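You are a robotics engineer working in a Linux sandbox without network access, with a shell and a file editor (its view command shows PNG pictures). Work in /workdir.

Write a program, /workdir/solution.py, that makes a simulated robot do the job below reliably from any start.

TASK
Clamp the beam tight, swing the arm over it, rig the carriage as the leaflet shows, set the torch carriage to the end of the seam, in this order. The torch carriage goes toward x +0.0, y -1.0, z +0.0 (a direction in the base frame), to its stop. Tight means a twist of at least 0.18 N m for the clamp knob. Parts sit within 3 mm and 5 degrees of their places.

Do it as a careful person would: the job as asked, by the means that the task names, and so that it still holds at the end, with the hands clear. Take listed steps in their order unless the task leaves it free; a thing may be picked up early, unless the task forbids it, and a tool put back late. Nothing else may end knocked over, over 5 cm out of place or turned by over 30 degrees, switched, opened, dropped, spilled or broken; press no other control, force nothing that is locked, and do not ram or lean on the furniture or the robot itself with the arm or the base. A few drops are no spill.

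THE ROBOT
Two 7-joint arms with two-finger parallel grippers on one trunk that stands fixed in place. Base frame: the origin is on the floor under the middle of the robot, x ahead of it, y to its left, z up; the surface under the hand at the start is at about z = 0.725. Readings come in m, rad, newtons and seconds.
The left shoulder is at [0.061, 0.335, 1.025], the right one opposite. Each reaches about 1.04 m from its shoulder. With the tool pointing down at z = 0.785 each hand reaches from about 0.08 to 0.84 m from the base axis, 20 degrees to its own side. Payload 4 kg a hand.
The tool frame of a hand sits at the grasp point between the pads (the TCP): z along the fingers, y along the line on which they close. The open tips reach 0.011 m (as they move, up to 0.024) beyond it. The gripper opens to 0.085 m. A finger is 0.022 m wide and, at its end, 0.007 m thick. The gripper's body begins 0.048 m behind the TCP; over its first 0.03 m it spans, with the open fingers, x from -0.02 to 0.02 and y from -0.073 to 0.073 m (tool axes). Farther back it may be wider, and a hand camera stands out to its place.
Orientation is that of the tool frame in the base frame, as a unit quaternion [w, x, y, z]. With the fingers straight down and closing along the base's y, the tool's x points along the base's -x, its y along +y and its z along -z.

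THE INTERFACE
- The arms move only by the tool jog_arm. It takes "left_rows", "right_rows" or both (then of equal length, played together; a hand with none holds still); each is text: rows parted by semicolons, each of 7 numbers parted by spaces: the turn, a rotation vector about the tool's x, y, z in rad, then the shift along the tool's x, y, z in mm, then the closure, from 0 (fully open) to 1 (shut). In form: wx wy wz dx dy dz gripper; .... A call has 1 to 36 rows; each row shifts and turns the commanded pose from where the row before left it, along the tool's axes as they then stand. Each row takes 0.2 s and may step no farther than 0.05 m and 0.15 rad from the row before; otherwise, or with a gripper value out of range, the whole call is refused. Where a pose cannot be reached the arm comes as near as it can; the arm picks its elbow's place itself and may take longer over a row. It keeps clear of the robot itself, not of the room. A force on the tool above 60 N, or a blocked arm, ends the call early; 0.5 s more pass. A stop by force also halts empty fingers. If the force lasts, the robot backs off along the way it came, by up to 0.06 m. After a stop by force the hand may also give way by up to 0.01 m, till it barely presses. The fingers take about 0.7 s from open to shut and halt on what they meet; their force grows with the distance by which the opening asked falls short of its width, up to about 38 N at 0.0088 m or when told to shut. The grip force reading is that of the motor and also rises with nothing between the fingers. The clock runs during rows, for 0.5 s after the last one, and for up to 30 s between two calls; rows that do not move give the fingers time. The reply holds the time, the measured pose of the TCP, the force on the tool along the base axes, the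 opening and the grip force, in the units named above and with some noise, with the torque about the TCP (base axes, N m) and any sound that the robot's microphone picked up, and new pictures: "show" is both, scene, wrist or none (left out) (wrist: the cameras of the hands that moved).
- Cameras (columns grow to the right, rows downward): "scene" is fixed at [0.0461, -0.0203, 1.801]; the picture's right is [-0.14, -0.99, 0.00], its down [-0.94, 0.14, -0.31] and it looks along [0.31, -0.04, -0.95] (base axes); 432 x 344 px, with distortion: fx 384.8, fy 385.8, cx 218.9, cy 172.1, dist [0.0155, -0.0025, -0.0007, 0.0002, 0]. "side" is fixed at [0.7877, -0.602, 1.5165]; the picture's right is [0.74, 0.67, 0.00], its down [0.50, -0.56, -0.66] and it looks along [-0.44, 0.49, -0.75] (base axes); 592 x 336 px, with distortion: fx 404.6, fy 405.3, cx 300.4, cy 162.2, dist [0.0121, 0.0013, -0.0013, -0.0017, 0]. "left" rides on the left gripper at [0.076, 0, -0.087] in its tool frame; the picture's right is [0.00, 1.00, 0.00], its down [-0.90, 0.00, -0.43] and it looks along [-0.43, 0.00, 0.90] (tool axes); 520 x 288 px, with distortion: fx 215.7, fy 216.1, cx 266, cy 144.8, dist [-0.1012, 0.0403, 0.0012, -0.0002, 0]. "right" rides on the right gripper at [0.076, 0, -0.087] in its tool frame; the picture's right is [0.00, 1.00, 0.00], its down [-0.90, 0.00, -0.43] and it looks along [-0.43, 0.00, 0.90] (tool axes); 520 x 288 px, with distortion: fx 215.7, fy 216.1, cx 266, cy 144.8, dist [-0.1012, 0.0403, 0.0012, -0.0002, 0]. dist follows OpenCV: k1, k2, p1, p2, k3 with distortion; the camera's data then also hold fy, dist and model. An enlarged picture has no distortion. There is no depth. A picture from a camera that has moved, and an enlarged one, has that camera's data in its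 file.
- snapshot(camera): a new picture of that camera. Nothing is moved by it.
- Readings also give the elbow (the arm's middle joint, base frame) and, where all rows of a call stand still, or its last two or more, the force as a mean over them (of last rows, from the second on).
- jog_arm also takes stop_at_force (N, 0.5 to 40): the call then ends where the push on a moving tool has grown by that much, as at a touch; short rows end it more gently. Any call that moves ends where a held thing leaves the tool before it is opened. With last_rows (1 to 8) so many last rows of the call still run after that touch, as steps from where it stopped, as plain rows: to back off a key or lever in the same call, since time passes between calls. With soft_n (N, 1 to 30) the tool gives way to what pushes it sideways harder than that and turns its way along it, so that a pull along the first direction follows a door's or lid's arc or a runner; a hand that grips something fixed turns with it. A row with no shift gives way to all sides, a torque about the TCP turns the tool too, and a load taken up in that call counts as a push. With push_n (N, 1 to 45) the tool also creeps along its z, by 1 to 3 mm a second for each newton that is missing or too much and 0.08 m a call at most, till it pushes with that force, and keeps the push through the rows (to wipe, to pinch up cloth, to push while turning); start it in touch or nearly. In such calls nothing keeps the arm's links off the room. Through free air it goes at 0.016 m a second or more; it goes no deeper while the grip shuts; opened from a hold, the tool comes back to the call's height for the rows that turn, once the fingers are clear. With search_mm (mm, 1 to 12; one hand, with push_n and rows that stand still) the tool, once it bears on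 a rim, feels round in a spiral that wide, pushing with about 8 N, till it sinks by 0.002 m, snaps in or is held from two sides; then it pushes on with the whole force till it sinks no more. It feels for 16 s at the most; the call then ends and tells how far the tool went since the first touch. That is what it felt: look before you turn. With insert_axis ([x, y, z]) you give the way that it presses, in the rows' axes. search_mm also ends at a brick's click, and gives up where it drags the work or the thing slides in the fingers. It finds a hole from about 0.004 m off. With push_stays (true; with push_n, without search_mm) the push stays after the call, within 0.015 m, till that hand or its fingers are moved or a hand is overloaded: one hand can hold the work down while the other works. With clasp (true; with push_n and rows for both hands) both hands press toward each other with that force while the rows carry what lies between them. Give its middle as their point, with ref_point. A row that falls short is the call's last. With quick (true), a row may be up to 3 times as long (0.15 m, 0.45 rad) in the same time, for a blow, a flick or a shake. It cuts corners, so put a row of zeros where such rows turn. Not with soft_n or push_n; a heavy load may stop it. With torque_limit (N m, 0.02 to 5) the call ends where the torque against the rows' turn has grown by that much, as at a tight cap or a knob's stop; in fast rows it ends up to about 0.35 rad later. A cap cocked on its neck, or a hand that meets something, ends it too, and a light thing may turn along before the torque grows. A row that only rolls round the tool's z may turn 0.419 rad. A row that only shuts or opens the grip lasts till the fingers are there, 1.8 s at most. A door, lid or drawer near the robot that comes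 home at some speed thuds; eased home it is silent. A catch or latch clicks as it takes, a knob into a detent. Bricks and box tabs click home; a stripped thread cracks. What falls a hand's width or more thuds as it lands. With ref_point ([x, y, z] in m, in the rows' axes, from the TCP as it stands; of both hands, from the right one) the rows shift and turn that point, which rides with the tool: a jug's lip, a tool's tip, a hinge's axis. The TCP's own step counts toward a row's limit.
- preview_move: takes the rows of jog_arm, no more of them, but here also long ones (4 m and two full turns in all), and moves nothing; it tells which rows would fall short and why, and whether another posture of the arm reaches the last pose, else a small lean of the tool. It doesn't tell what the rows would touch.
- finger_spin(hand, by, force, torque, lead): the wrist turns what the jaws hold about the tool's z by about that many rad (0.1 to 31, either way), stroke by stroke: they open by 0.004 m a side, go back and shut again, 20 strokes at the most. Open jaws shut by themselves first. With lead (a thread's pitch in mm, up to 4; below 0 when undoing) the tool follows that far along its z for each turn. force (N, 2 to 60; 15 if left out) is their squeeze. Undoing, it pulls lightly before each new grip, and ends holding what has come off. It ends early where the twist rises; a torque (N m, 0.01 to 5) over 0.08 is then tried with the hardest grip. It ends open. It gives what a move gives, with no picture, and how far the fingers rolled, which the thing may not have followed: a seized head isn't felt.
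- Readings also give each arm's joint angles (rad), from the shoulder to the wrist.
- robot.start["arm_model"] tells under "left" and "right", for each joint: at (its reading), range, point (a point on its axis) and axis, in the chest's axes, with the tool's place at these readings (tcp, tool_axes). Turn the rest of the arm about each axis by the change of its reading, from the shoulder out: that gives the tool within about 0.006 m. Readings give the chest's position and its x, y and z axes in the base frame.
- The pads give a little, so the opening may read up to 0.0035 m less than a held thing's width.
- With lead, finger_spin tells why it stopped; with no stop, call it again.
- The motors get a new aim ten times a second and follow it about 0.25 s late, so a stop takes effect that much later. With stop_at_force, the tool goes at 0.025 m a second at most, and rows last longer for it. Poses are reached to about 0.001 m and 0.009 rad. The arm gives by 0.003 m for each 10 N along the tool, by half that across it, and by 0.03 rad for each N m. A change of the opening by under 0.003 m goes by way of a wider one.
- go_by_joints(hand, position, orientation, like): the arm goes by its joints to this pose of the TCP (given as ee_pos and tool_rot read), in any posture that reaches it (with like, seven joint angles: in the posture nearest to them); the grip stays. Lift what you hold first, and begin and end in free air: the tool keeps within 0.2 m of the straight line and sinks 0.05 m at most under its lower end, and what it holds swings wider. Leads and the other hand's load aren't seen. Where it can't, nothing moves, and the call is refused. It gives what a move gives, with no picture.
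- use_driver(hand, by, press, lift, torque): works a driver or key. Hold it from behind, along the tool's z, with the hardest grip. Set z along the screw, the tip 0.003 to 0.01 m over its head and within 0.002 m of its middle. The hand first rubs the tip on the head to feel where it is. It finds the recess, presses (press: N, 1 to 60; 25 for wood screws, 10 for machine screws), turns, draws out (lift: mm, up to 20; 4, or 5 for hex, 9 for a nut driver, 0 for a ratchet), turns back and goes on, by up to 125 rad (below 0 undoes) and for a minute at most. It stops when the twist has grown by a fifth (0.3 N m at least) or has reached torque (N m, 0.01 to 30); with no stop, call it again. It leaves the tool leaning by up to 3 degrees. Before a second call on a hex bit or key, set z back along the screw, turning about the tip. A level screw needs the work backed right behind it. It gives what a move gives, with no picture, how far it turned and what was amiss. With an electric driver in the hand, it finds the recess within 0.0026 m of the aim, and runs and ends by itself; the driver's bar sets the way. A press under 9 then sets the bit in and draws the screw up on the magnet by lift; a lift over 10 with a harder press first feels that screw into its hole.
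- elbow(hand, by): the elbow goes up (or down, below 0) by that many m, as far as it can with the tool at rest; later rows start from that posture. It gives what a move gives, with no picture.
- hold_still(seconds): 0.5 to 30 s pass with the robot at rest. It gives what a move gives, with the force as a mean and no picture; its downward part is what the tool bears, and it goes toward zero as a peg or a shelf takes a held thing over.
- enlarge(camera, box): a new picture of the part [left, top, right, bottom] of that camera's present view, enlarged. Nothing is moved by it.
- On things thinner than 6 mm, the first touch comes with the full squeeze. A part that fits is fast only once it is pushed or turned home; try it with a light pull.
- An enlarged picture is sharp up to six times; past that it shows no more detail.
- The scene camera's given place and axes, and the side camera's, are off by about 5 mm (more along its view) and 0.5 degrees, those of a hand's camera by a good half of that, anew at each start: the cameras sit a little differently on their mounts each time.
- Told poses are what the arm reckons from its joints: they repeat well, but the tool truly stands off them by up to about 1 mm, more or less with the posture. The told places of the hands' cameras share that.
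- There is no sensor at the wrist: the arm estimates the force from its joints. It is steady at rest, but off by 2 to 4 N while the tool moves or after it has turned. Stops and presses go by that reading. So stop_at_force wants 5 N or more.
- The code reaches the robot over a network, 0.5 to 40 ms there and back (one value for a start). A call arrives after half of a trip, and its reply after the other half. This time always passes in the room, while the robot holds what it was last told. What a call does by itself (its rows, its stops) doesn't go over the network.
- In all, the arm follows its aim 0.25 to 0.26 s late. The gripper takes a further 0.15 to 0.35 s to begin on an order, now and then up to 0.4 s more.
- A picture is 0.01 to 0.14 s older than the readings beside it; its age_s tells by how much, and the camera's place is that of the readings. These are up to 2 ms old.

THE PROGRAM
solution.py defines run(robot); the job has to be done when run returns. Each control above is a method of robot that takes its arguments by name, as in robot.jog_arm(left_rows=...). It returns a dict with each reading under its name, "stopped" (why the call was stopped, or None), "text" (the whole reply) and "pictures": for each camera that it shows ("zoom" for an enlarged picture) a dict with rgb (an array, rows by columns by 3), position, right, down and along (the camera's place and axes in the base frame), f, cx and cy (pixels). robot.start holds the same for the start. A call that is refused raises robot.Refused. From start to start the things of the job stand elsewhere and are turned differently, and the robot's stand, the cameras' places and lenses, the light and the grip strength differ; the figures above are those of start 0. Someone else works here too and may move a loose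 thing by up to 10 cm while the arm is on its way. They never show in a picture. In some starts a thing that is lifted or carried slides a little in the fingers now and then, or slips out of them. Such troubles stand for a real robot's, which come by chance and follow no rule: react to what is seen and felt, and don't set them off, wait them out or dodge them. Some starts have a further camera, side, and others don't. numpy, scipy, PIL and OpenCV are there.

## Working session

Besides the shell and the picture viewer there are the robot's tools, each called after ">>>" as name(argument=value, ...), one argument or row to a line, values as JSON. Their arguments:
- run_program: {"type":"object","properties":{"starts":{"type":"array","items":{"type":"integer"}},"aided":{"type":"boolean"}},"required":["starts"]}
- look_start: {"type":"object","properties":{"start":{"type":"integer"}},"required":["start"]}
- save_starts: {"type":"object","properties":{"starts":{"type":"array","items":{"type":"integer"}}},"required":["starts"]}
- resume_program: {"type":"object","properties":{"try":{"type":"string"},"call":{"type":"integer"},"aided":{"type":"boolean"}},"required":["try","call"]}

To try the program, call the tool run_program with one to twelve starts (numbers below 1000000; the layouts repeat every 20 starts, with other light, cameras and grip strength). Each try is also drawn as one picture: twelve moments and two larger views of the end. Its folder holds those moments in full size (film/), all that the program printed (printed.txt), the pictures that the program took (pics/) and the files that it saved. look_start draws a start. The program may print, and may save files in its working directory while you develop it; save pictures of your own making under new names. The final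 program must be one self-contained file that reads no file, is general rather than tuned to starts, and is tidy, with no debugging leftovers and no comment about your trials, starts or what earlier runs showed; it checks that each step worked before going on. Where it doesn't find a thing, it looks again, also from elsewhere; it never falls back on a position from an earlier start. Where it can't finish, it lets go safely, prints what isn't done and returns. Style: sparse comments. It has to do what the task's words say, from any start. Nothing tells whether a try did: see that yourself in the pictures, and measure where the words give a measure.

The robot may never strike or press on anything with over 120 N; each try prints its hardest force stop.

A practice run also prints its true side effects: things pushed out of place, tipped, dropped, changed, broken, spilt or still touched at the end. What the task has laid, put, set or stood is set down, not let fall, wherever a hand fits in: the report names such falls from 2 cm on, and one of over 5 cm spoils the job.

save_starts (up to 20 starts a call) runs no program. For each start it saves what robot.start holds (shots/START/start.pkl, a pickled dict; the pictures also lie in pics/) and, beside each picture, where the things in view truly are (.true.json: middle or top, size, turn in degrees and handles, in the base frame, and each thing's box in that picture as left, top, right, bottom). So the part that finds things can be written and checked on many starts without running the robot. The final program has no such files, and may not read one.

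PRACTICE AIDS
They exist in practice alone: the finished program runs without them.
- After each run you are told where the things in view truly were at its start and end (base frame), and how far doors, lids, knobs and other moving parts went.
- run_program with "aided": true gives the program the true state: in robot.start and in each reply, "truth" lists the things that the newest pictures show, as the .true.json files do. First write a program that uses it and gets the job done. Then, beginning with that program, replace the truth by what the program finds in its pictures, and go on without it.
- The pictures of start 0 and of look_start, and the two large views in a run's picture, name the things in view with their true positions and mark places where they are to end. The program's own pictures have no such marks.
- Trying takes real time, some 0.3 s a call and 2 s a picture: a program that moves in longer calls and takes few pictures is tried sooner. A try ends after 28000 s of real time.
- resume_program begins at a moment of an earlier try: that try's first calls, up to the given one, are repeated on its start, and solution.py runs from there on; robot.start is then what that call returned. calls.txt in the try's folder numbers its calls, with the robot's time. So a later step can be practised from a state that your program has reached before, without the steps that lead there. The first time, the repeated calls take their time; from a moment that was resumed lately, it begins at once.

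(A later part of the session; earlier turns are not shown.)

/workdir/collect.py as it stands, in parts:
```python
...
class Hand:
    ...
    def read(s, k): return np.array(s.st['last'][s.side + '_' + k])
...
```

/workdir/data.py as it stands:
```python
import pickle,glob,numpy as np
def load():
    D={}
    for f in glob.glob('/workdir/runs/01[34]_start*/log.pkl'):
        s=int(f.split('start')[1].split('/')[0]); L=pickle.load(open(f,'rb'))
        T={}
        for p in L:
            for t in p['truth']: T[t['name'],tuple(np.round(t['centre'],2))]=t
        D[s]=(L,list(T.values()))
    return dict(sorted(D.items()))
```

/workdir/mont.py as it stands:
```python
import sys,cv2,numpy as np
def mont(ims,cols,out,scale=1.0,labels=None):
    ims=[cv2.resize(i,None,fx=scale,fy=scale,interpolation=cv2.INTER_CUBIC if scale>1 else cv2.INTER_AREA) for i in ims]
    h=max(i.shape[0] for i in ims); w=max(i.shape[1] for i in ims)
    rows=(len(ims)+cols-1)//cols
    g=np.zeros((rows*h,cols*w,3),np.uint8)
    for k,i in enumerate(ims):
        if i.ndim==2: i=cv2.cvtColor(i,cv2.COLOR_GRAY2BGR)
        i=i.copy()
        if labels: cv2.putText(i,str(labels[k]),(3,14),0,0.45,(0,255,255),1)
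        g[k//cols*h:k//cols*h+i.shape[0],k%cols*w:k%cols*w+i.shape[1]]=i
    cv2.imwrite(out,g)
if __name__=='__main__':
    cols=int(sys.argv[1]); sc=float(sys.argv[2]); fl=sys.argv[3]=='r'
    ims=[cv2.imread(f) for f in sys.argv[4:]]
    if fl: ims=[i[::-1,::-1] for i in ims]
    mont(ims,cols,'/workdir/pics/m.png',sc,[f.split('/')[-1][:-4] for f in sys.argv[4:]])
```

View /workdir/pics/m.png

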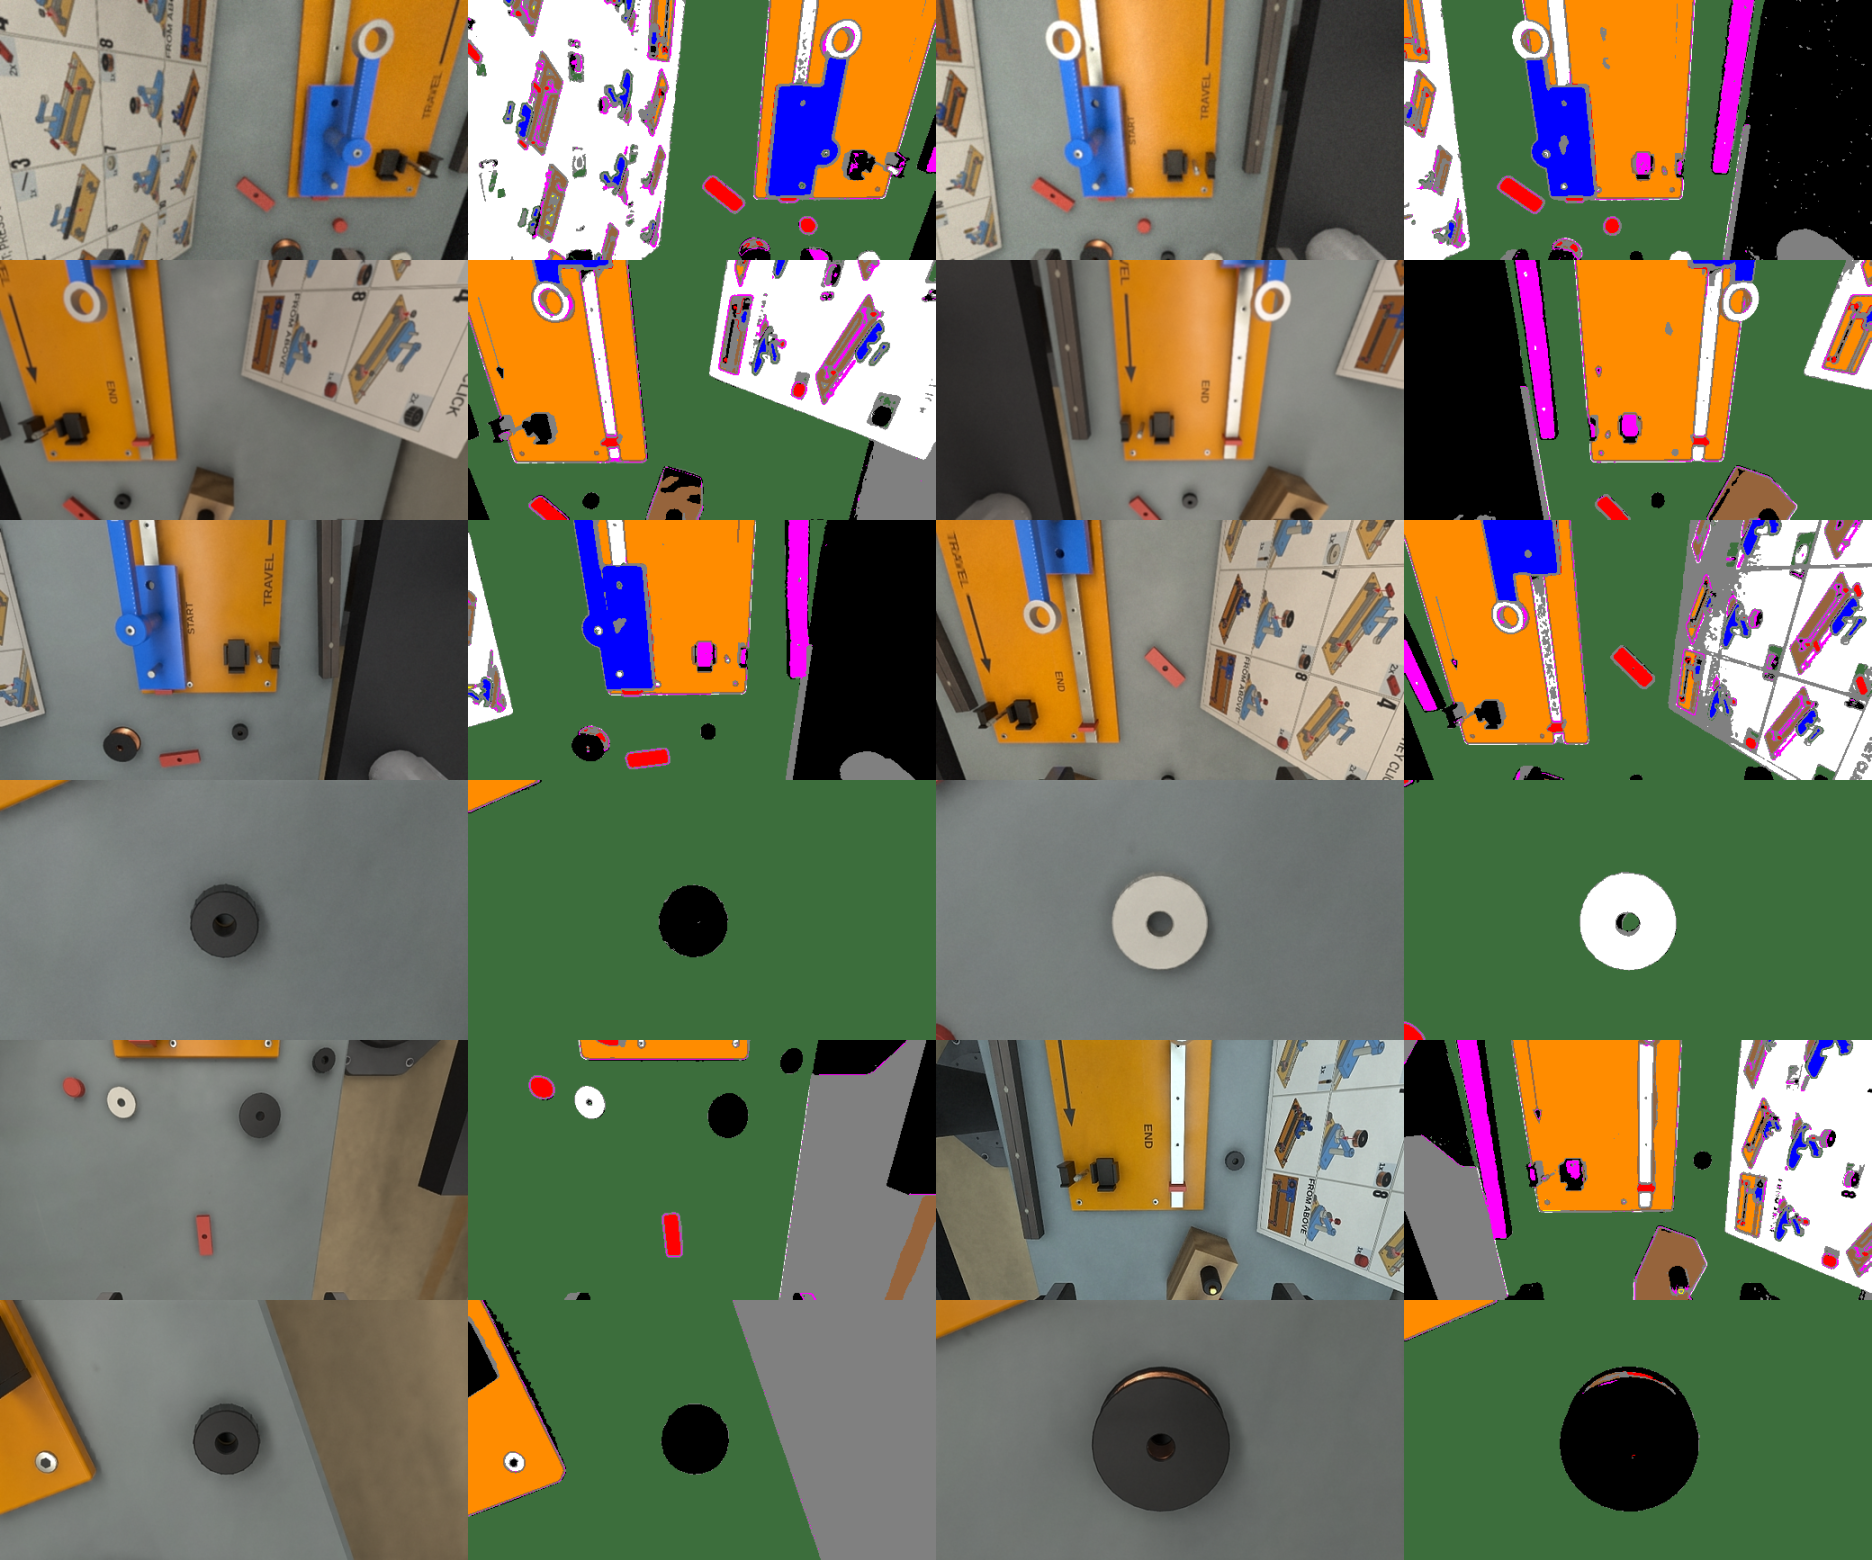

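```bash
cd /workdir && cat > src/a_model.py <<'E'
"""Clamp the beam, swing the arm over it, rig the torch carriage and run it to the end of the seam.

Lengths are in mm and poses are 4 x 4 matrices in the base frame. Things are found by fitting
simple solid models to the pictures of the hand cameras.
"""
from collections import namedtuple
from itertools import product

import cv2
import numpy as np
from scipy import ndimage
from scipy.optimize import least_squares
from scipy.spatial.transform import Rotation

X, Y, Z = np.eye(3)
norm = np.linalg.norm


# ---------------------------------------------------------------- geometry

def turn(vector):
    return Rotation.from_rotvec(vector).as_matrix()


def turn_of(matrix):
    return Rotation.from_matrix(matrix).as_rotvec()


def frame(position=(0, 0, 0), axes=np.eye(3)):
    pose = np.eye(4)
    pose[:3, :3], pose[:3, 3] = axes, position
    return pose


def inverse(pose):
    return frame(-pose[:3, 3] @ pose[:3, :3], pose[:3, :3].T)


def shifted(pose, shift):
    return frame(pose[:3, 3] + shift, pose[:3, :3])


def carry(pose, points):
    return np.asarray(points, float) @ pose[:3, :3].T + pose[:3, 3]


def local(pose, points):
    return (np.asarray(points, float) - pose[:3, 3]) @ pose[:3, :3]


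def unit(vectors):
    return vectors / (norm(vectors, axis=-1, keepdims=True) + 1e-12)


def angle(a, b):
    return np.arctan2(norm(np.cross(a, b)), np.dot(a, b))


def swing(a, b):
    """The shortest turn, as a vector, that takes direction a to direction b."""
    return unit(np.cross(a, b)) * angle(a, b)


def spread(low, high, spacing):
    return np.linspace(low, high, int(np.ceil((high - low) / spacing)) + 1)


def grid(*axes):
    return np.stack(np.meshgrid(*axes, indexing='ij'), -1)


# ---------------------------------------------------------------- models

TABLE, RED, ORANGE, YELLOW, BLACK, STEEL, PALE, WOOD, BLUE, OTHER = (1 << k for k in range(10))
ANY = 2 * OTHER - 1

# Ranges of brightness, red against green and green against blue, with the table as neutral.
COLOURS = [
    (TABLE, (0.55, 1.33), (-0.03, 0.016), (-0.04, 0.02)),
    (RED, (0.1, 1.1), (0.22, 0.8), (-0.1, 0.2)),
    (ORANGE, (0.5, 1.6), (0.17, 0.33), (0.22, 1)),
    (YELLOW, (0.55, 1.7), (0.08, 0.165), (0.28, 1)),
    (YELLOW, (1.1, 1.7), (0.05, 0.1), (0.15, 0.5)),
    (BLACK, (0, 0.38), (-0.1, 0.25), (-0.15, 0.35)),
    (BLACK, (0.38, 0.5), (-0.01, 0.045), (-0.04, 0.04)),
    (BLACK, (0.5, 0.8), (0.014, 0.042), (-0.02, 0.02)),
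    (STEEL, (0.35, 1.25), (0.048, 0.1), (0, 0.06)),
    (PALE, (0.8, 3), (0.022, 0.062), (0.008, 0.05)),
    (PALE, (1.35, 3), (-0.03, 0.08), (-0.05, 0.06)),
    (WOOD, (0.4, 1.2), (0.095, 0.19), (0.1, 0.26)),
    (BLUE, (0.3, 1.6), (-1, -0.08), (-1, -0.1)),
]

Solid = namedtuple('Solid', 'middle half round colour hollow')


def box(x0, x1, y0, y1, z0, z1, colour=ANY):
    low, high = np.array([x0, y0, z0], float), np.array([x1, y1, z1], float)
    return Solid((low + high) / 2, abs(high - low) / 2, False, colour, False)


def rod(width, z0, z1, colour=ANY, at=(0, 0)):
    x, y, r = *at, width / 2
    return box(x - r, x + r, y - r, y + r, z0, z1, colour)._replace(round=True)


def bore(*args, **kwargs):
    return rod(*args, **kwargs)._replace(hollow=True)


def circle(radius, spacing):
    steps = spread(0, 2 * np.pi, min(spacing / radius, 0.4))[:-1]
    return np.c_[np.cos(steps), np.sin(steps), 0 * steps]


class Shape:
    """Boxes and upright rods in a frame of their own. Bores only add the edges of their rims."""

    def __init__(self, *solids, spacing=2.5):
        self.solids, self.spacing = solids, spacing
        full = [s for s in solids if not s.hollow]
        self.middle = np.array([s.middle for s in full])
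        self.half = np.array([s.half for s in full])
        self.round = np.array([s.round for s in full])
        self.low, self.high = (self.middle - self.half).min(0), (self.middle + self.half).max(0)

    def skin(self, spacing):
        """Points on the surface, and the colour of each."""
        points, colours = [], []
        for s in self.solids:
            if s.hollow:
                continue
            p = grid(*(spread(-h, h, spacing) for h in s.half)).reshape(-1, 3)
            p = p[(abs(p) > s.half - 1e-6).any(1)]
            if s.round:
                p[:, :2] = unit(p[:, :2]) * abs(p[:, :2]).max(1, keepdims=True)
            points.append(p + s.middle)
            colours += [s.colour] * len(p)
        return np.vstack(points), np.array(colours)

    def distance(self, points):
        q = abs(points[:, None] - self.middle)
        q[:, self.round, 0] = np.hypot(q[:, self.round, 0], q[:, self.round, 1])
        q -= self.half
        q[:, self.round, 1] = -1e3
        return (norm(np.maximum(q, 0), axis=2) + np.minimum(q.max(2), 0)).min(1)

    def hides(self, points, eye, grow, beyond):
        """Which points have the shape, made larger by grow, between them and the eye."""
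        start, way = points[:, None] - self.middle, unit(eye - points)[:, None] + 1e-9
        half = np.maximum(self.half + grow, 0)
        ends = np.stack([(-half - start) / way, (half - start) / way])
        enter, leave = ends.min(0), ends.max(0)
        a, b = (way[..., :2] ** 2).sum(2), (way * start)[:, self.round, :2].sum(2)
        c = (start[:, self.round, :2] ** 2).sum(2) - half[self.round, 0] ** 2
        root = np.sqrt(np.maximum(b * b - a * c, 0))
        enter[:, self.round, :2] = ((-b - root) / a)[..., None]
        leave[:, self.round, :2] = ((-b + root) / a)[..., None]
        enter, leave = enter.max(2), leave.min(2)
        return ((leave > np.maximum(enter, beyond)) & (leave < norm(eye - points, axis=1)[:, None])).any(1)

    def outline(self, eye):
        """Edge points that face the eye, with their tangents, inward directions and colours."""
        rows = []

        def add(s, points, tangent, inward):
            parts = np.broadcast_arrays(points + s.middle, tangent, inward)
            rows.append(np.c_[(*parts, np.full(len(points), s.colour))])

        def along(s, k):
            steps = spread(-s.half[k], s.half[k], min(self.spacing, max(2.5, s.half[k] / 4)))
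            return np.outer((steps[1:] + steps[:-1]) / 2, np.eye(3)[k])

        for s in self.solids:
            if s.round:
                rim = circle(s.half[0], self.spacing)
                side = unit(np.cross(Z, eye - s.middle))
                sine = min(1, s.half[0] / (norm((eye - s.middle)[:2]) + 1e-9))
                for sign in (-1, 1):
                    inward = rim if s.hollow else -rim - sign * Z
                    add(s, rim * s.half[0] + sign * s.half[2] * Z, np.cross(Z, rim), inward)
                    if sine < 1 and not s.hollow:
                        out = sign * side * np.sqrt(1 - sine ** 2) + np.cross(side, Z) * sine
                        add(s, out * s.half[0] + along(s, 2), Z, -out)
            else:
                for k, a, b in product(range(3), (-1, 1), (-1, 1)):
                    out = np.roll([0, a, b], k)
                    add(s, out * s.half + along(s, k), np.eye(3)[k], -out)
        rows = np.vstack(rows)
        rows = rows[~self.hides(rows[:, :3], eye, -0.15, 0)]
        return rows[:, :3], rows[:, 3:6], rows[:, 6:9], rows[:, 9].astype(int)


class Body:
    def __init__(self, shape, pose=None):
        self.shape, self.pose = shape, pose

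    @property
    def position(self):
        return self.pose[:3, 3]


def gaps(points, bodies, limit):
    """The distance from each point to the nearest body, up to limit."""
    nearest = np.full(len(points), float(limit))
    for body in bodies:
        p = local(body.pose, points)
        near = ((p > body.shape.low - limit) & (p < body.shape.high + limit)).all(1)
        if near.any():
            nearest[near] = np.minimum(nearest[near], body.shape.distance(p[near]))
    return nearest


def both_ends(*solids):
    return [s._replace(middle=s.middle * [1, sign, 1]) for s in solids for sign in (-1, 1)]


# The rig's frame lies on the table under the middle of its plate.
BEAM_X, RAIL_X, STUD_X, STUD_Y = -49, 61, -80, 160
SPINDLE_Y, PIVOT_Y, SOCKET_Y, ARM_LENGTH, TRAVEL = 170, 110, 67, 110, 220
SCREWS = [(x, y, 14.1) for x in (-99, 26) for y in (-210, 210)]

SCREW = Shape(rod(9, -0.2, 0), bore(4.3, -0.2, 0), spacing=1)
PLATE = Shape(box(-114, 106, -225, 225, 0, 12, ORANGE), spacing=10)
RIG = Shape(*PLATE.solids, box(51, 71, -215, 215, 12, 30), *both_ends(
    box(-67, -31, 140, 186, 12, 22), box(-67, -62.5, 145, 175, 22, 36), box(-35.5, -31, 145, 175, 22, 36),
    box(-59, -39, 182, 186, 22, 36), rod(8, 12, 71, at=(STUD_X, STUD_Y)), box(-110, -98, 144.5, 175.5, 12, 47),
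    box(-110, -98, 144.5, 148.5, 47, 54), box(-110, -98, 171.5, 175.5, 47, 54)),
    box(46, 76, 205, 215, 12, 44), box(46, 76, -185, -175, 12, 44))
CARRIAGE = Shape(box(27, 95, 45, 205, 16, 52, BLUE), rod(10, 52, 97, at=(RAIL_X, SPINDLE_Y)),
                 rod(22, 52, 125, at=(RAIL_X, PIVOT_Y)), rod(32, 125, 147, BLUE, at=(RAIL_X, PIVOT_Y)),
                 rod(10, 147, 151, at=(RAIL_X, PIVOT_Y)), bore(11, 37, 52, at=(RAIL_X, SOCKET_Y)))
SWING_ARM = Shape(box(-8, 8, -94, -15, 128, 144, BLUE), rod(33, 129, 145, PALE, at=(0, -ARM_LENGTH)),
                  bore(21, 129, 145, PALE, at=(0, -ARM_LENGTH)))
BLOCK = Shape(box(-60, 60, -35, 35, -93, 0, WOOD), spacing=5)
LEAFLET = Shape(box(0, 325, -210, 210, -4, 0, PALE), spacing=12)
LEAFLET_SLOPE = np.radians(55)
TABLE_TOP = Shape(box(-3000, 3000, -3000, 3000, -500, 0))

# A part's frame lies in the middle of what the fingers hold. They close along its y; z is up.
BEAM = Shape(box(-180, 180, -12.5, 12.5, -12.5, 12.5, STEEL), spacing=8)
STRAP = Shape(box(-36, 36, -11, 11, -6, 6, RED), bore(10, -6, 6, RED))
KNOB = Shape(rod(28, -8.5, 8.5, BLACK), bore(9.6, -8.5, 8.5, BLACK))
DISC = Shape(rod(40, -5, 5, PALE), bore(11.4, -5, 5, PALE))
SPOOL = Shape(rod(58, -13, -10.5, BLACK), rod(54, -10.5, 10.5), rod(58, 10.5, 13, BLACK), bore(12, -13, 13, BLACK))
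CAP = Shape(rod(24, -8, 6, RED), rod(20, 7.8, 8, RED), bore(10.6, -8, 2, RED))
HANDLE = Shape(rod(24, -25, 22, YELLOW), rod(18, 24.8, 25, YELLOW), rod(10, -40, -25))
TORCH = Shape(rod(27, -20, 20, BLACK), rod(10, 20, 28), rod(20, -80, -20), rod(18, -108, -80))
E
cat > src/b_vision.py <<'E'


# ---------------------------------------------------------------- vision

class View:
    """An undistorted picture, the pose it was taken from and the bodies that came along with it."""

    def __init__(self, picture, pose, riders):
        self.rgb = cv2.GaussianBlur(picture['rgb'].astype(np.float32), (0, 0), 0.9)
        self.f, self.centre = picture['f'], np.array([picture['cx'], picture['cy']])
        self.told = self.pose = pose
        self.riders = riders

    def balance(self, table_colour):
        self.image = self.rgb / np.float32(table_colour) + 1e-3
        r, g, b = self.image.transpose(2, 0, 1)
        traits = cv2.merge([g, (r - g) / (r + g), (g - b) / (g + b)])
        self.classes = np.full(g.shape, OTHER, np.uint16)
        for colour, *ranges in COLOURS:
            self.classes[cv2.inRange(traits, *np.array(ranges, float).T) > 0] |= colour

    @property
    def eye(self):
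        return self.pose[:3, 3]

    def project(self, points):
        p = local(self.pose, points)
        return p[..., :2] / np.maximum(p[..., 2:], 1) * self.f + self.centre

    def frames(self, pixels):
        return ((pixels > 2) & (pixels < np.array(self.rgb.shape[1::-1]) - 3)).all(-1)

    def sees(self, points, bodies):
        seen = self.frames(self.project(points))
        for body in (*self.riders, *bodies):
            if seen.any():
                seen[seen] = ~body.shape.hides(local(body.pose, points[seen]), local(body.pose, self.eye), 1, 4)
        return seen

    def at(self, layer, pixels):
        index = np.clip(np.rint(pixels).astype(int), 0, np.array(layer.shape[1::-1]) - 1)
        return layer[index[..., 1], index[..., 0]]

    def shows(self, colour, points):
        return self.at(self.classes, self.project(points)) & colour > 0


def edge_matches(view, shape, pose, bodies, reach):
    """For each visible edge point: how it moves with the pose, and the picture's edges near it."""
    points, tangents, inward, colours = shape.outline(local(pose, view.eye))
    points = carry(pose, points)
    seen = view.sees(points, bodies)
    if not seen.any():
        return None
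    points, colours = points[seen], colours[seen]
    tangents, inward = tangents[seen] @ pose[:3, :3].T, inward[seen] @ pose[:3, :3].T
    across = unit(np.cross(tangents, points - view.eye))
    across *= np.where((across * inward).sum(1, keepdims=True) < 0, -1, 1)
    pixels = view.project(points)
    per_mm = view.project(points + across) - pixels
    pixel = 1 / norm(per_mm, axis=1, keepdims=True)
    step = np.maximum(reach / 12, 0.5 * pixel)
    offsets = np.arange(-15, 16) * step
    line = (pixels[:, None] + offsets[..., None] * per_mm[:, None]).astype(np.float32)
    profile = cv2.remap(view.image, line, None, cv2.INTER_LINEAR, borderMode=cv2.BORDER_REPLICATE)
    change = profile[:, 4:] + profile[:, 3:-1] - profile[:, 1:-3] - profile[:, :-4]
    slope = norm(change, axis=2)
    before, peak, after = slope[:, :-2], slope[:, 1:-1], slope[:, 2:]
    crest = (peak > before) & (peak >= after)
    offsets = offsets[:, 3:-3] + step * crest * (after - before) / (2 * abs(2 * peak - before - after) + 1e-9)
    faint = 0.06 + 0.14 * profile[:, 3:-3].mean(2)
    within = pixels[:, None] + (offsets + np.maximum(1.2, 2.5 * pixel))[..., None] * per_mm[:, None]
    coloured = view.at(view.classes, within) & colours[:, None] > 0
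    weights = crest * peak ** 2 / (peak ** 2 + faint ** 2) * np.where(coloured, 1, 0.4)
    return np.c_[across, np.cross(points - pose[:3, 3], across)], offsets, weights, pixel


def fit(shape, pose, views, freedom, bodies=(), reaches=(8, 3)):
    """Move a pose onto the pictures' edges. Freedom holds the expected shifts and turns as columns.

    Returns the pose and the share of the outline that the pictures bear out.
    """
    freedom = np.diag(freedom) if np.ndim(freedom) == 1 else freedom
    moved, support = np.zeros(freedom.shape[1]), 0
    for reach in reaches:
        matches = [m for m in (edge_matches(v, shape, pose, bodies, reach) for v in views) if m]
        if sum(len(m[0]) for m in matches) < 10:
            return pose, 0
        motion, offsets, weights, pixel = map(np.vstack, zip(*matches))
        motion, change = motion @ freedom, np.zeros_like(moved)
        sharp = np.maximum(0.3, 0.6 * pixel)
        for blur in np.geomspace(reach / 2, reach / 8, 8):
            blur = np.maximum(blur, sharp)
            pull = weights * np.exp(-0.5 * ((offsets - (motion @ change)[:, None]) / blur) ** 2)
            pull /= (pull.sum(1, keepdims=True) + 0.2) * (3 * blur) ** 2
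            normal = (motion.T * pull.sum(1)) @ motion + np.eye(len(moved))
            change = np.linalg.solve(normal, motion.T @ (pull * offsets).sum(1) - moved)
        miss = (offsets - (motion @ change)[:, None]) / (2 * sharp)
        support = (weights * np.exp(-0.5 * miss ** 2)).max(1).mean()
        moved += change
        change = freedom @ change
        pose = frame(pose[:3, 3] + change[:3], turn(change[3:]) @ pose[:3, :3])
    return pose, support


SLIDING = (10, 10, 0, 0, 0, 0)
FLAT = (10, 10, 0, 0, 0, 0.2)
FREE = (10, 10, 10, 0.4, 0.4, 0.4)


def colour_share(shape, pose, views, bodies):
    points, colours = shape.skin(4)
    points, colours = carry(pose, 0.85 * points[colours != ANY]), colours[colours != ANY]
    hits = np.concatenate([v.shows(colours, points)[v.sees(points, bodies)] for v in views])
    return hits.mean() if len(hits) else 0


def patches(colour, views, cells, bodies, least):
    """Connected sets of grid cells that show a colour in the views that have them in sight."""
    points = cells.reshape(-1, 3)
    hits = np.array([v.shows(colour, points) & v.frames(v.project(points)) for v in views])
    index = np.flatnonzero(hits.any(0))
    index = index[gaps(points[index], bodies, 2) > 1]
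    seen = np.array([v.sees(points[index], bodies) for v in views])
    votes = (hits[:, index] & seen).sum(0)
    mask = np.zeros(len(points), bool)
    mask[index] = (votes >= least) & (votes >= (0.5 if least == 1 else 0.75) * seen.sum(0))
    labels, count = ndimage.label(mask.reshape(cells.shape[:-1]))
    sizes = np.bincount(labels.ravel())
    return [cells[labels == k] for k in 1 + np.argsort(-sizes[1:])[:30]]


def long_axis(points):
    return np.linalg.eigh(np.cov(points.T))[1][:, 2]


def find_plate(views, height):
    for view in views:
        view.balance(np.full(3, np.median(view.rgb[..., 1])))
        r, g, b = view.rgb.transpose(2, 0, 1)
        view.classes[(r > 1.2 * g) & (g > 1.6 * b) & (g > 50)] |= ORANGE
    cells = grid(spread(100, 1000, 6), spread(-700, 700, 6), [height + 12])
    for patch in patches(ORANGE, views, cells, [], 1)[:1]:
        middle, size, degrees = cv2.minAreaRect(np.float32(patch[:, :2]))
        if min(size) > 140 and max(size) > 380:
            yaw = np.radians((degrees + (90 if size[0] < size[1] else 0)) % 180 - 90)
            pose = frame((*middle, height), turn(yaw * Z))
            tries = [fit(PLATE, pose @ frame(x * X), views, FLAT, reaches=(30, 12, 4)) for x in (0, 30)]
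            return max(tries, key=lambda t: t[1])[0]
    return None


def table_colour(views, rig):
    beside = np.r_[spread(-450, -250, 10), spread(250, 450, 10)]
    points = carry(rig, grid(spread(-120, 120, 10), beside, [0]).reshape(-1, 3))
    return np.median(np.vstack([v.at(v.rgb, v.project(points[v.sees(points, [])])) for v in views]), 0)


def calibrate(views, rig, bodies):
    """The camera's true seat on the hand and the rig's pose, from the screws in the plate."""
    def unpack(v):
        return frame(v[:3], turn(v[3:6] / 1000)), frame(rig[:3, 3] + v[6:9], turn(v[9] / 1000 * Z) @ rig[:3, :3])

    def residuals(v):
        mount, pose = unpack(v)
        strays = v[10:].reshape(-1, 3)
        out = [v[:10] / [3, 3, 3, 6, 6, 6, 20, 20, 2, 50], v[10:] / 0.4]
        for k, screw, ray in sightings:
            p = local(shifted(views[k].told @ mount, strays[k]), carry(pose, screw))
            out.append((p[:2] / p[2] - ray) * views[k].f / 0.25)
        return np.concatenate(out)

    values = np.zeros(10 + 3 * len(views))
    for starts in (list(product((-5, 0, 5), repeat=2)), [(0, 0)]):
        mount, pose = unpack(values)
        sightings = []
        for (k, view), screw in product(enumerate(views), SCREWS):
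            view.pose = view.told @ mount
            at = pose @ frame(screw)
            if view.f > norm(view.eye - at[:3, 3]) and view.sees(carry(at, 6 * circle(6, 6)), bodies).all():
                found, support = max((fit(SCREW, shifted(at, (*s, 0)), [view], SLIDING, reaches=(5, 2)) for s in starts),
                                     key=lambda t: t[1])
                if support > 0.6:
                    p = local(view.pose, found[:3, 3])
                    sightings.append((k, screw, p[:2] / p[2]))
        if len({k for k, _, _ in sightings}) < 3:
            return None
        values = least_squares(residuals, values, loss='soft_l1').x
    mount, pose = unpack(values)
    for view in views:
        view.pose = view.told @ mount
    return mount, pose
E
cat > dev.py <<'E'
import numpy as np, cv2, glob, time, pickle
np.set_printoptions(suppress=True,linewidth=220,precision=2)
for f in sorted(glob.glob('/workdir/src/[a-y]_*.py')): exec(compile(open(f).read(),f,'exec'))
from mont import mont
def mkview(p,riders=()):
    R=np.array([p['right'],p['down'],p['along']]).T
    v=View(p,frame(np.array(p['position'])*1000,turn(turn_of(R))),list(riders)); v.p=p; v.tag=p.get('tag'); v.side=p.get('side'); return v
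def overlay(v,items,scale=2,crop=None,bodies=()):
    im=cv2.resize(np.clip(v.rgb[:,:,::-1],0,255).astype(np.uint8),None,fx=scale,fy=scale,interpolation=cv2.INTER_CUBIC)
    for sh,T in items:
        P=carry(T,sh.outline(local(T,v.eye))[0]); P=P[v.sees(P,bodies)]
        for u in (v.project(P)+.5)*scale-.5: cv2.circle(im,tuple(np.rint(u*8).astype(int)),6,(0,255,0),-1,cv2.LINE_AA,3)
    if crop:
        c=(v.project(items[0][1][:3,3])+.5)*scale-.5
        im=cv2.getRectSubPix(im,(crop,crop),(float(round(c[0])),float(round(c[1]))))
    return im
E
cat > t5.py <<'E'
from dev import *
from data import load
D=load(); C={}
for s,(L,T) in D.items():
    O=(np.array([t for t in T if t['name']=='torch carriage'][0]['centre'])-[.061,.125,.042])*1000
    V=[mkview(p) for p in L]; t0=time.time()
    rig=find_plate([v for v in V if v.tag=='survey'],725)
    print(s,'plate',rig[:3,3]-O,end=' ')
    for side in('left','right'):
        W=[v for v in V if v.side==side]
        tc=table_colour([v for v in W if v.tag=='survey'],rig)
        for v in W: v.balance(tc)
        r=calibrate([v for v in W if v.tag in('survey','calib')],rig,[Body(RIG,rig),Body(CARRIAGE,rig)])
        if r is None: print('FAIL'); continue
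        m,P=r; C[s,side]=(m,P,tc)
        print('|',m[:3,3],turn_of(m[:3,:3])*1000,P[:3,3]-O,'%.1f'%(turn_of(P[:3,:3])[2]*1000),end=' ')
    print('%.1fs'%(time.time()-t0))
pickle.dump(C,open('cal.pkl','wb'))
E
python3 t5.py
```

```text
0 plate [-0.49  1.84  0.  ] | [-1.26  1.61  0.48] [-1.55 -0.01 -0.21] [ 0.74  0.19 -0.44] 12.1 | [-0.99  0.56 -0.03] [-0.22 -2.17 -4.  ] [ 0.99 -0.04 -0.6 ] -0.9 2.0s
1 plate [ 0.62 -0.62  0.  ] | [ 1.02 -1.25  1.15] [ 0.65  1.69 -0.77] [0.21 0.89 0.49] 1.6 | [-0.76 -2.18  0.72] [-0.79 -1.94  1.38] [-1.5  -0.28  0.4 ] 3.3 1.7s
2 plate [-0.22 -4.39  0.  ] | [0.89 2.25 0.73] [-2.34  1.3  -2.  ] [ 0.31  0.51 -0.2 ] -1.8 | [0.41 3.22 3.88] [-6.2   1.59  1.2 ] [-1.33  0.24  0.54] 0.3 2.1s
3 plate [-1.04 -4.11  0.  ] | [2.28 0.8  1.6 ] [-2.23 -0.24 -0.71] [0.48 0.06 0.03] 4.5 | [ 2.21 -1.96  5.6 ] [-0.15  1.56  2.81] [ 0.01 -0.59  0.9 ] 5.3 1.6s
4 plate [2.64 2.58 0.  ] | [ 1.34 -2.55 -0.68] [1.46 2.73 1.42] [ 1.37 -1.01  0.48] 2.7 | [-1.76  0.04 -1.95] [-3.78 -4.51  3.89] [0.75 0.57 1.46] -1.5 1.6s
5 plate [-0.52  1.11  0.  ] | [-0.72 -2.1   5.68] [ 2.1  -2.07  0.03] [ 0.33  1.2  -0.32] -1.1 | [-1.11 -1.15 -0.97] [ 3.41 -2.86  0.49] [-1.85  1.4   0.05] -1.2 1.5s
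7 plate [2.07 1.59 0.  ] | [ 2.96 -2.68  7.1 ] [2.55 2.61 5.17] [ 0.97  0.75 -0.52] 2.7 | [-1.59  1.27 -0.11] [-0.73 -2.01  0.43] [-0.63 -0.41  0.01] -0.7 1.6s
8 plate [1.95 3.3  0.  ] | [ 2.14  3.03 -0.07] [-4.2   2.58  1.56] [ 2.31  0.37 -0.12] 7.0 | [-0.41 -1.53 -3.26] [-6.25  1.8   2.31] [-0.52  0.77 -1.02] 2.2 2.0s
9 plate [-1.05 -3.36  0.  ] | [2.79 0.07 3.64] [-3.67 -0.11 -2.21] [ 0.45 -0.3   0.17] -0.8 | [ 1.53 -2.37  0.04] [-0.39 -0.06  2.96] [-0.14 -0.78 -0.11] -1.6 1.7s
10 plate [-2.22  4.74  0.  ] | [1.36 0.7  0.15] [-1.76  1.34  0.5 ] [-4.02 -2.59  0.12] -14.3 | [ 3.28  1.9  -4.7 ] [-3.65  2.41  1.05] [ 1.62 -0.1   0.14] -9.5 1.5s
11 plate [-1.47 -1.36  0.  ] | [-0.6  -0.87  3.84] [-0.04  1.3  -0.81] [-0.4  -0.71  0.41] -3.2 | [ 2.59 -0.69  2.4 ] [-0.19 -1.    3.17] [-1.04  0.47 -0.59] 0.8 1.4s
12 plate [ 1.31 -0.45  0.  ] | [ 1.52 -0.68 -7.71] [ 1.71  1.88 -1.98] [-1.44  0.27 -0.17] -1.5 | [-0.96 -2.63  2.79] [ 0.41  1.69 -2.05] [1.69 0.43 0.85] -2.9 1.4s
13 plate [-2.69 -2.44  0.  ] | [-1.8  -1.01 -0.72] [-2.98 -0.64 -1.52] [-0.77  0.48  0.03] 0.7 | [ 0.99 -0.77  8.38] [ 1.45 -1.96 -5.11] [-1.49 -0.49  0.85] 8.4 1.4s
14 plate [-0.92  1.43  0.  ] | [-1.56 -1.35  0.54] [ 0.98 -1.38 -0.99] [0.74 1.43 0.02] 7.2 | [-0.82  0.89  1.89] [-0.64 -1.78 -0.16] [ 0.21 -1.23  0.78] -5.7 1.2s
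16 plate [-2.86 -1.25  0.  ] | [-1.61  0.78 -8.65] [-0.37 -0.39  0.93] [-1.07  0.58 -0.13] -2.6 | [ 3.28 -0.52 -0.51] [ 1.03  1.36 -3.09] [ 0.66 -1.68  0.4 ] -3.1 1.5s
17 plate [4.07 1.5  0.  ] | [ 4.24 -1.1  -1.34] [1.83 3.03 2.24] [-1.64  0.62 -1.04] -3.5 | [-1.32  2.45 -3.42] [-0.22 -0.35  1.6 ] [ 0.27 -0.81  0.35] -0.5 1.2s
18 plate [ 6.56 -2.97  0.  ] | [3.45 0.09 6.96] [-1.02  2.67  1.5 ] [ 0.37  0.79 -0.18] -1.2 | [ 0.97 -1.34  0.54] [5.21 0.59 2.02] [-1.81  0.34  0.28] 1.6 1.0s
19 plate [-0.15 -0.06  0.  ] | [-1.4  -0.49 -1.99] [0.12 0.18 1.14] [-1.06 -0.74 -0.4 ] -3.8 | [-3.02 -0.73 -1.34] [-0.15 -2.99  3.65] [1.71 0.4  0.04] -3.8 0.9s
```

```bash
cd /workdir && sed -i 's/if view.f > norm(view.eye - at\[:3, 3\]) and view.sees/if view.sees/; s|v\[:10\] / \[3, 3, 3, 6, 6, 6, 20, 20, 2, 50\]|v[:10] / [3, 3, 5, 4, 4, 4, 20, 20, 2, 50]|' src/b_vision.py && sed -i 's/^        values = least_squares(residuals, values, loss=.soft_l1.).x/&; RES=residuals(values)[len(values):]; globals().update(INFO=(len(sightings), round(RES.std(),2), round(values[10:].std(),2)))/' src/b_vision.py && sed -i "s/\*1000),end=' ')/*1000),*INFO,end=' ')/; s/print(s,'plate',rig\[:3,3\]-O,end=' ')/print(s,end=' ')/" t5.py && python3 t5.py; sed -i 's/; RES=.*//' src/b_vision.py; sed -i 's/\*INFO,//' t5.py
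```

```text
0 Traceback (most recent call last):
  File "/workdir/t5.py", line 16, in <module>
    print('|',m[:3,3],turn_of(m[:3,:3])*1000,P[:3,3]-O,'%.1f'%(turn_of(P[:3,:3])[2]*1000),*INFO,end=' ')
                                                                                           ^^^^
NameError: name 'INFO' is not defined
```

```bash
cd /workdir && cat >> dev.py <<'E'
_ls=least_squares
def least_squares(f,x,**k):
    global INFO
    r=_ls(f,x,**k); e=r.fun[len(x):]; INFO=(len(e)//2,round(e.std(),2),round(r.x[10:].std(),2)); return r
E
sed -i "s/\*1000),end=' ')/*1000),*INFO,end=' ')/" t5.py; python3 t5.py
```

```text
0 Traceback (most recent call last):
  File "/workdir/t5.py", line 16, in <module>
    print('|',m[:3,3],turn_of(m[:3,:3])*1000,P[:3,3]-O,'%.1f'%(turn_of(P[:3,:3])[2]*1000),*INFO,end=' ')
                                                                                           ^^^^
NameError: name 'INFO' is not defined
```

```bash
cd /workdir && sed -i 's/    global INFO//; s/INFO=(len/INFO[:]=(len/; s/^_ls=least_squares/_ls=least_squares; INFO=[]/' dev.py; python3 t5.py
```

```text
0 | [-1.76  1.49  4.49] [-0.83  1.97 -1.09] [ 1.47 -0.01 -0.2 ] 11.2 8 0.1 0.07 | [-1.49  0.44 -0.12] [-0.9  -0.2  -5.35] [ 0.51  0.02 -0.49] 0.9 17 0.36 0.08 1.9s
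1 | [ 0.85 -2.11  1.22] [-2.03  2.49 -0.53] [0.22 0.79 0.39] 1.4 11 0.15 0.08 | [-0.61 -2.62  0.67] [-2.42 -2.38  1.86] [-1.44 -0.25  0.4 ] 2.7 17 0.15 0.09 1.7s
2 | [0.67 1.42 0.53] [-4.97  2.23 -3.  ] [ 0.6   0.55 -0.27] -0.6 20 0.27 0.12 | [-0.13  3.18  3.8 ] [-6.74  3.71  1.14] [-1.56  0.26  0.63] 0.6 17 0.29 0.1 1.8s
3 | [1.67 0.75 1.61] [-2.39  1.16  3.77] [-0.45 -0.1  -0.03] -0.1 13 0.64 0.13 | [ 3.02 -1.48  5.63] [ 1.64 -1.14  3.84] [ 0.38 -0.74  0.87] 3.7 14 0.32 0.22 1.3s
4 | [ 1.03 -2.37 -5.06] [1.36 3.68 2.92] [ 0.67 -0.85  0.01] 3.5 7 0.09 0.05 | [-2.63 -0.26 -2.06] [-5.19 -1.31  2.74] [0.23 0.66 1.65] 0.3 17 0.31 0.14 1.4s
5 | [-1.61 -2.47  5.86] [1.13 0.98 0.27] [ 0.45  1.16 -0.41] -1.0 9 0.15 0.1 | [-1.44 -2.3  -0.9 ] [-0.58 -1.99  0.69] [-1.9   1.6   0.01] -1.2 12 0.37 0.33 1.1s
7 | [ 2.06 -3.13  7.2 ] [1.36 5.4  7.69] [ 0.51  0.62 -0.66] 0.1 10 0.13 0.09 | [-1.66  1.61 -0.2 ] [ 0.24 -1.51 -0.37] [-0.87 -0.44  0.08] 0.3 14 0.24 0.11 1.2s
8 | [ 1.03  2.36 -0.11] [-6.13  5.69  6.76] [ 1.29  0.12 -0.29] 1.6 14 0.25 0.1 | [-0.03 -1.5  -3.22] [-6.09  0.28  2.94] [-0.19  0.76 -1.08] 1.0 17 0.43 0.21 1.8s
9 | [ 2.7  -1.04  3.75] [-7.25  0.36 -1.74] [ 0.39 -0.46  0.03] -1.2 12 0.24 0.12 | [ 2.05 -2.42 -0.02] [-0.62 -1.53  2.09] [-0.28 -0.77 -0.1 ] -1.0 17 0.32 0.13 1.9s
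10 | [1.53 0.2  2.52] [-2.88  0.45  4.19] [-3.64 -2.45  0.24] -14.9 7 0.14 0.07 | [ 2.97  1.93 -4.99] [-3.87  4.34 -4.85] [0.23 0.11 0.35] -3.2 13 0.4 0.14 1.8s
11 | [-1.26 -1.73  3.89] [-2.81  3.9  -3.06] [ 0.28 -0.68  0.36] -0.2 9 0.21 0.11 | [ 3.19 -1.09  2.41] [-1.56 -2.94  3.12] [-1.02  0.52 -0.65] 0.6 14 0.3 0.23 1.5s
12 | [ 1.27 -0.89 -7.76] [ 1.08  2.95 -3.67] [-1.01  0.33 -0.14] 0.4 10 0.19 0.08 | [-1.46 -3.14  2.68] [-1.5   3.69 -3.79] [1.14 0.53 0.85] -0.7 14 0.44 0.17 1.8s
13 | [-2.45 -2.03 -0.7 ] [-6.21  1.5   0.41] [-1.05  0.32 -0.05] -1.0 11 0.21 0.12 | [ 1.34 -0.01  8.46] [ 4.47 -3.69 -1.21] [-0.43 -0.79  0.8 ] 3.9 14 0.38 0.29 1.7s
14 | [-0.62 -1.43  4.52] [ 1.52 -4.43 -0.79] [0.05 0.76 0.38] 0.0 8 0.09 0.06 | [-0.96  1.16  1.85] [ 0.28 -0.77 -4.21] [-0.71 -1.13  0.76] -1.3 14 0.44 0.09 1.5s
16 | [-1.16  0.   -9.07] [-3.06 -1.64 -0.41] [-0.77  0.69  0.01] -0.8 11 0.19 0.13 | [ 3.62 -0.66 -0.6 ] [ 0.58  0.68 -5.92] [ 0.04 -1.61  0.45] -0.2 14 0.26 0.13 1.9s
17 | [ 3.77 -1.35 -1.42] [ 1.21  5.06 -0.88] [-0.85  0.73 -1.07] 0.0 12 0.31 0.14 | [-1.61  2.85 -3.59] [0.95 0.78 0.68] [ 0.02 -0.83  0.43] 0.6 14 0.41 0.07 2.0s
18 | [3.62 0.17 7.07] [-0.6   2.2   1.73] [ 0.35  0.76 -0.29] -1.4 12 0.15 0.13 | [ 0.98 -1.11  0.41] [5.78 0.66 3.27] [-1.61  0.24  0.37] 0.3 14 0.23 0.07 1.9s
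19 | [-1.39 -0.3  -2.12] [0.7  0.16 0.53] [-0.89 -0.64 -0.36] -2.9 7 0.12 0.11 | [-3.03 -0.43 -1.39] [ 0.84 -2.72  0.46] [1.03 0.49 0.03] -0.4 14 0.24 0.12 1.3s
```

```bash
cd /workdir && cat > t6.py <<'E'
from dev import *
from data import load
D=load(); C=pickle.load(open('cal.pkl','rb'))
SH={'short tacked beam':(BEAM,0,0),'clamp strap':(STRAP,0,90),'clamp knob':(KNOB,0,0),'brake disc':(DISC,0,0),'mini wire spool':(SPOOL,0,0),'spool cap':(CAP,0,0),'push handle':(HANDLE,7.5,0),'machine torch':(TORCH,40,0),'torch block':(BLOCK,46.5,0)}
def tpose(t):
    sh,dz,dy=SH[t['name']]
    return frame([t['centre'][0]*1000,t['centre'][1]*1000,np.mean(t['foot_top_z'])*1000+dz],turn(np.radians(t['yaw']+dy)*Z))
def views(s):
    L,T=D[s]; V=[mkview(p) for p in L]
    O=(np.array([t for t in T if t['name']=='torch carriage'][0]['centre'])-[.061,.125,.042])*1000
    for v in V:
        m,P,tc=C[s,v.side]; v.balance(tc); v.pose=frame(O)@inverse(P)@v.told@m
    return V,T,frame(O)
if __name__=='__main__':
    ims=[]; E={}
    for s in D:
        V,T,rig=views(s)
        for v in V:
            for t in T:
                if t['name'] not in SH or not (t['name']==v.tag or v.tag=='torch block' and t['name'] in('push handle','machine torch')): continue
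                P=tpose(t); sh=SH[t['name']][0]
                if not v.frames(v.project(P[:3,3])): continue
                B=[Body(SH[u['name']][0],tpose(u)) for u in T if u is not t and u['name'] in SH]+[Body(RIG,rig),Body(CARRIAGE,rig)]
                Q,sup=fit(sh,shifted(P,[3,-3,0]),[v],FLAT,B)
                E.setdefault(t['name'],[]).append([*(Q[:2,3]-P[:2,3]),sup,colour_share(sh,Q,[v],B)])
                if s in(12,17) and t['name']!='torch block': ims.append(overlay(v,[(sh,Q)],4 if v.tag=='torch block' else 2,300,B))
    for n,e in E.items():
        e=np.array(e); print('%-18s'%n,len(e),'rms',e[:,:2].std(0),'max',abs(e[:,:2]).max(0),'sup',np.percentile(e[:,2],[0,10,50,100]),'col',np.percentile(e[:,3],[0,10,50]))
    mont(ims,6,'pics/m.png')
E
python3 t6.py
```

```text
clamp knob         36 rms [0.51 0.55] max [1.84 1.87] sup [0.5  0.72 0.78 0.83] col [0.28 0.88 1.  ]
spool cap          18 rms [0.82 0.54] max [2.41 1.17] sup [0.69 0.72 0.78 0.86] col [1. 1. 1.]
brake disc         18 rms [0.91 0.58] max [3.05 2.12] sup [0.76 0.77 0.79 0.82] col [0.93 0.93 0.94]
clamp strap        36 rms [0.67 0.84] max [2.06 3.15] sup [0.73 0.74 0.87 0.93] col [0.98 0.98 0.98]
mini wire spool    18 rms [0.93 0.96] max [3.45 3.12] sup [0.83 0.84 0.88 0.92] col [0.87 0.96 0.99]
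short tacked beam  18 rms [0.95 0.56] max [4.73 1.62] sup [0.53 0.58 0.62 0.74] col [0.69 0.83 0.93]
machine torch      18 rms [0.54 0.51] max [1.7  1.19] sup [0.69 0.72 0.77 0.83] col [0.82 0.83 0.86]
push handle        18 rms [0.45 0.59] max [1.25 1.97] sup [0.58 0.58 0.63 0.72] col [0.5  0.55 0.68]
torch block        18 rms [0.65 0.52] max [1.87 1.21] sup [0.56 0.58 0.65 0.76] col [0.97 0.98 1.  ]
```

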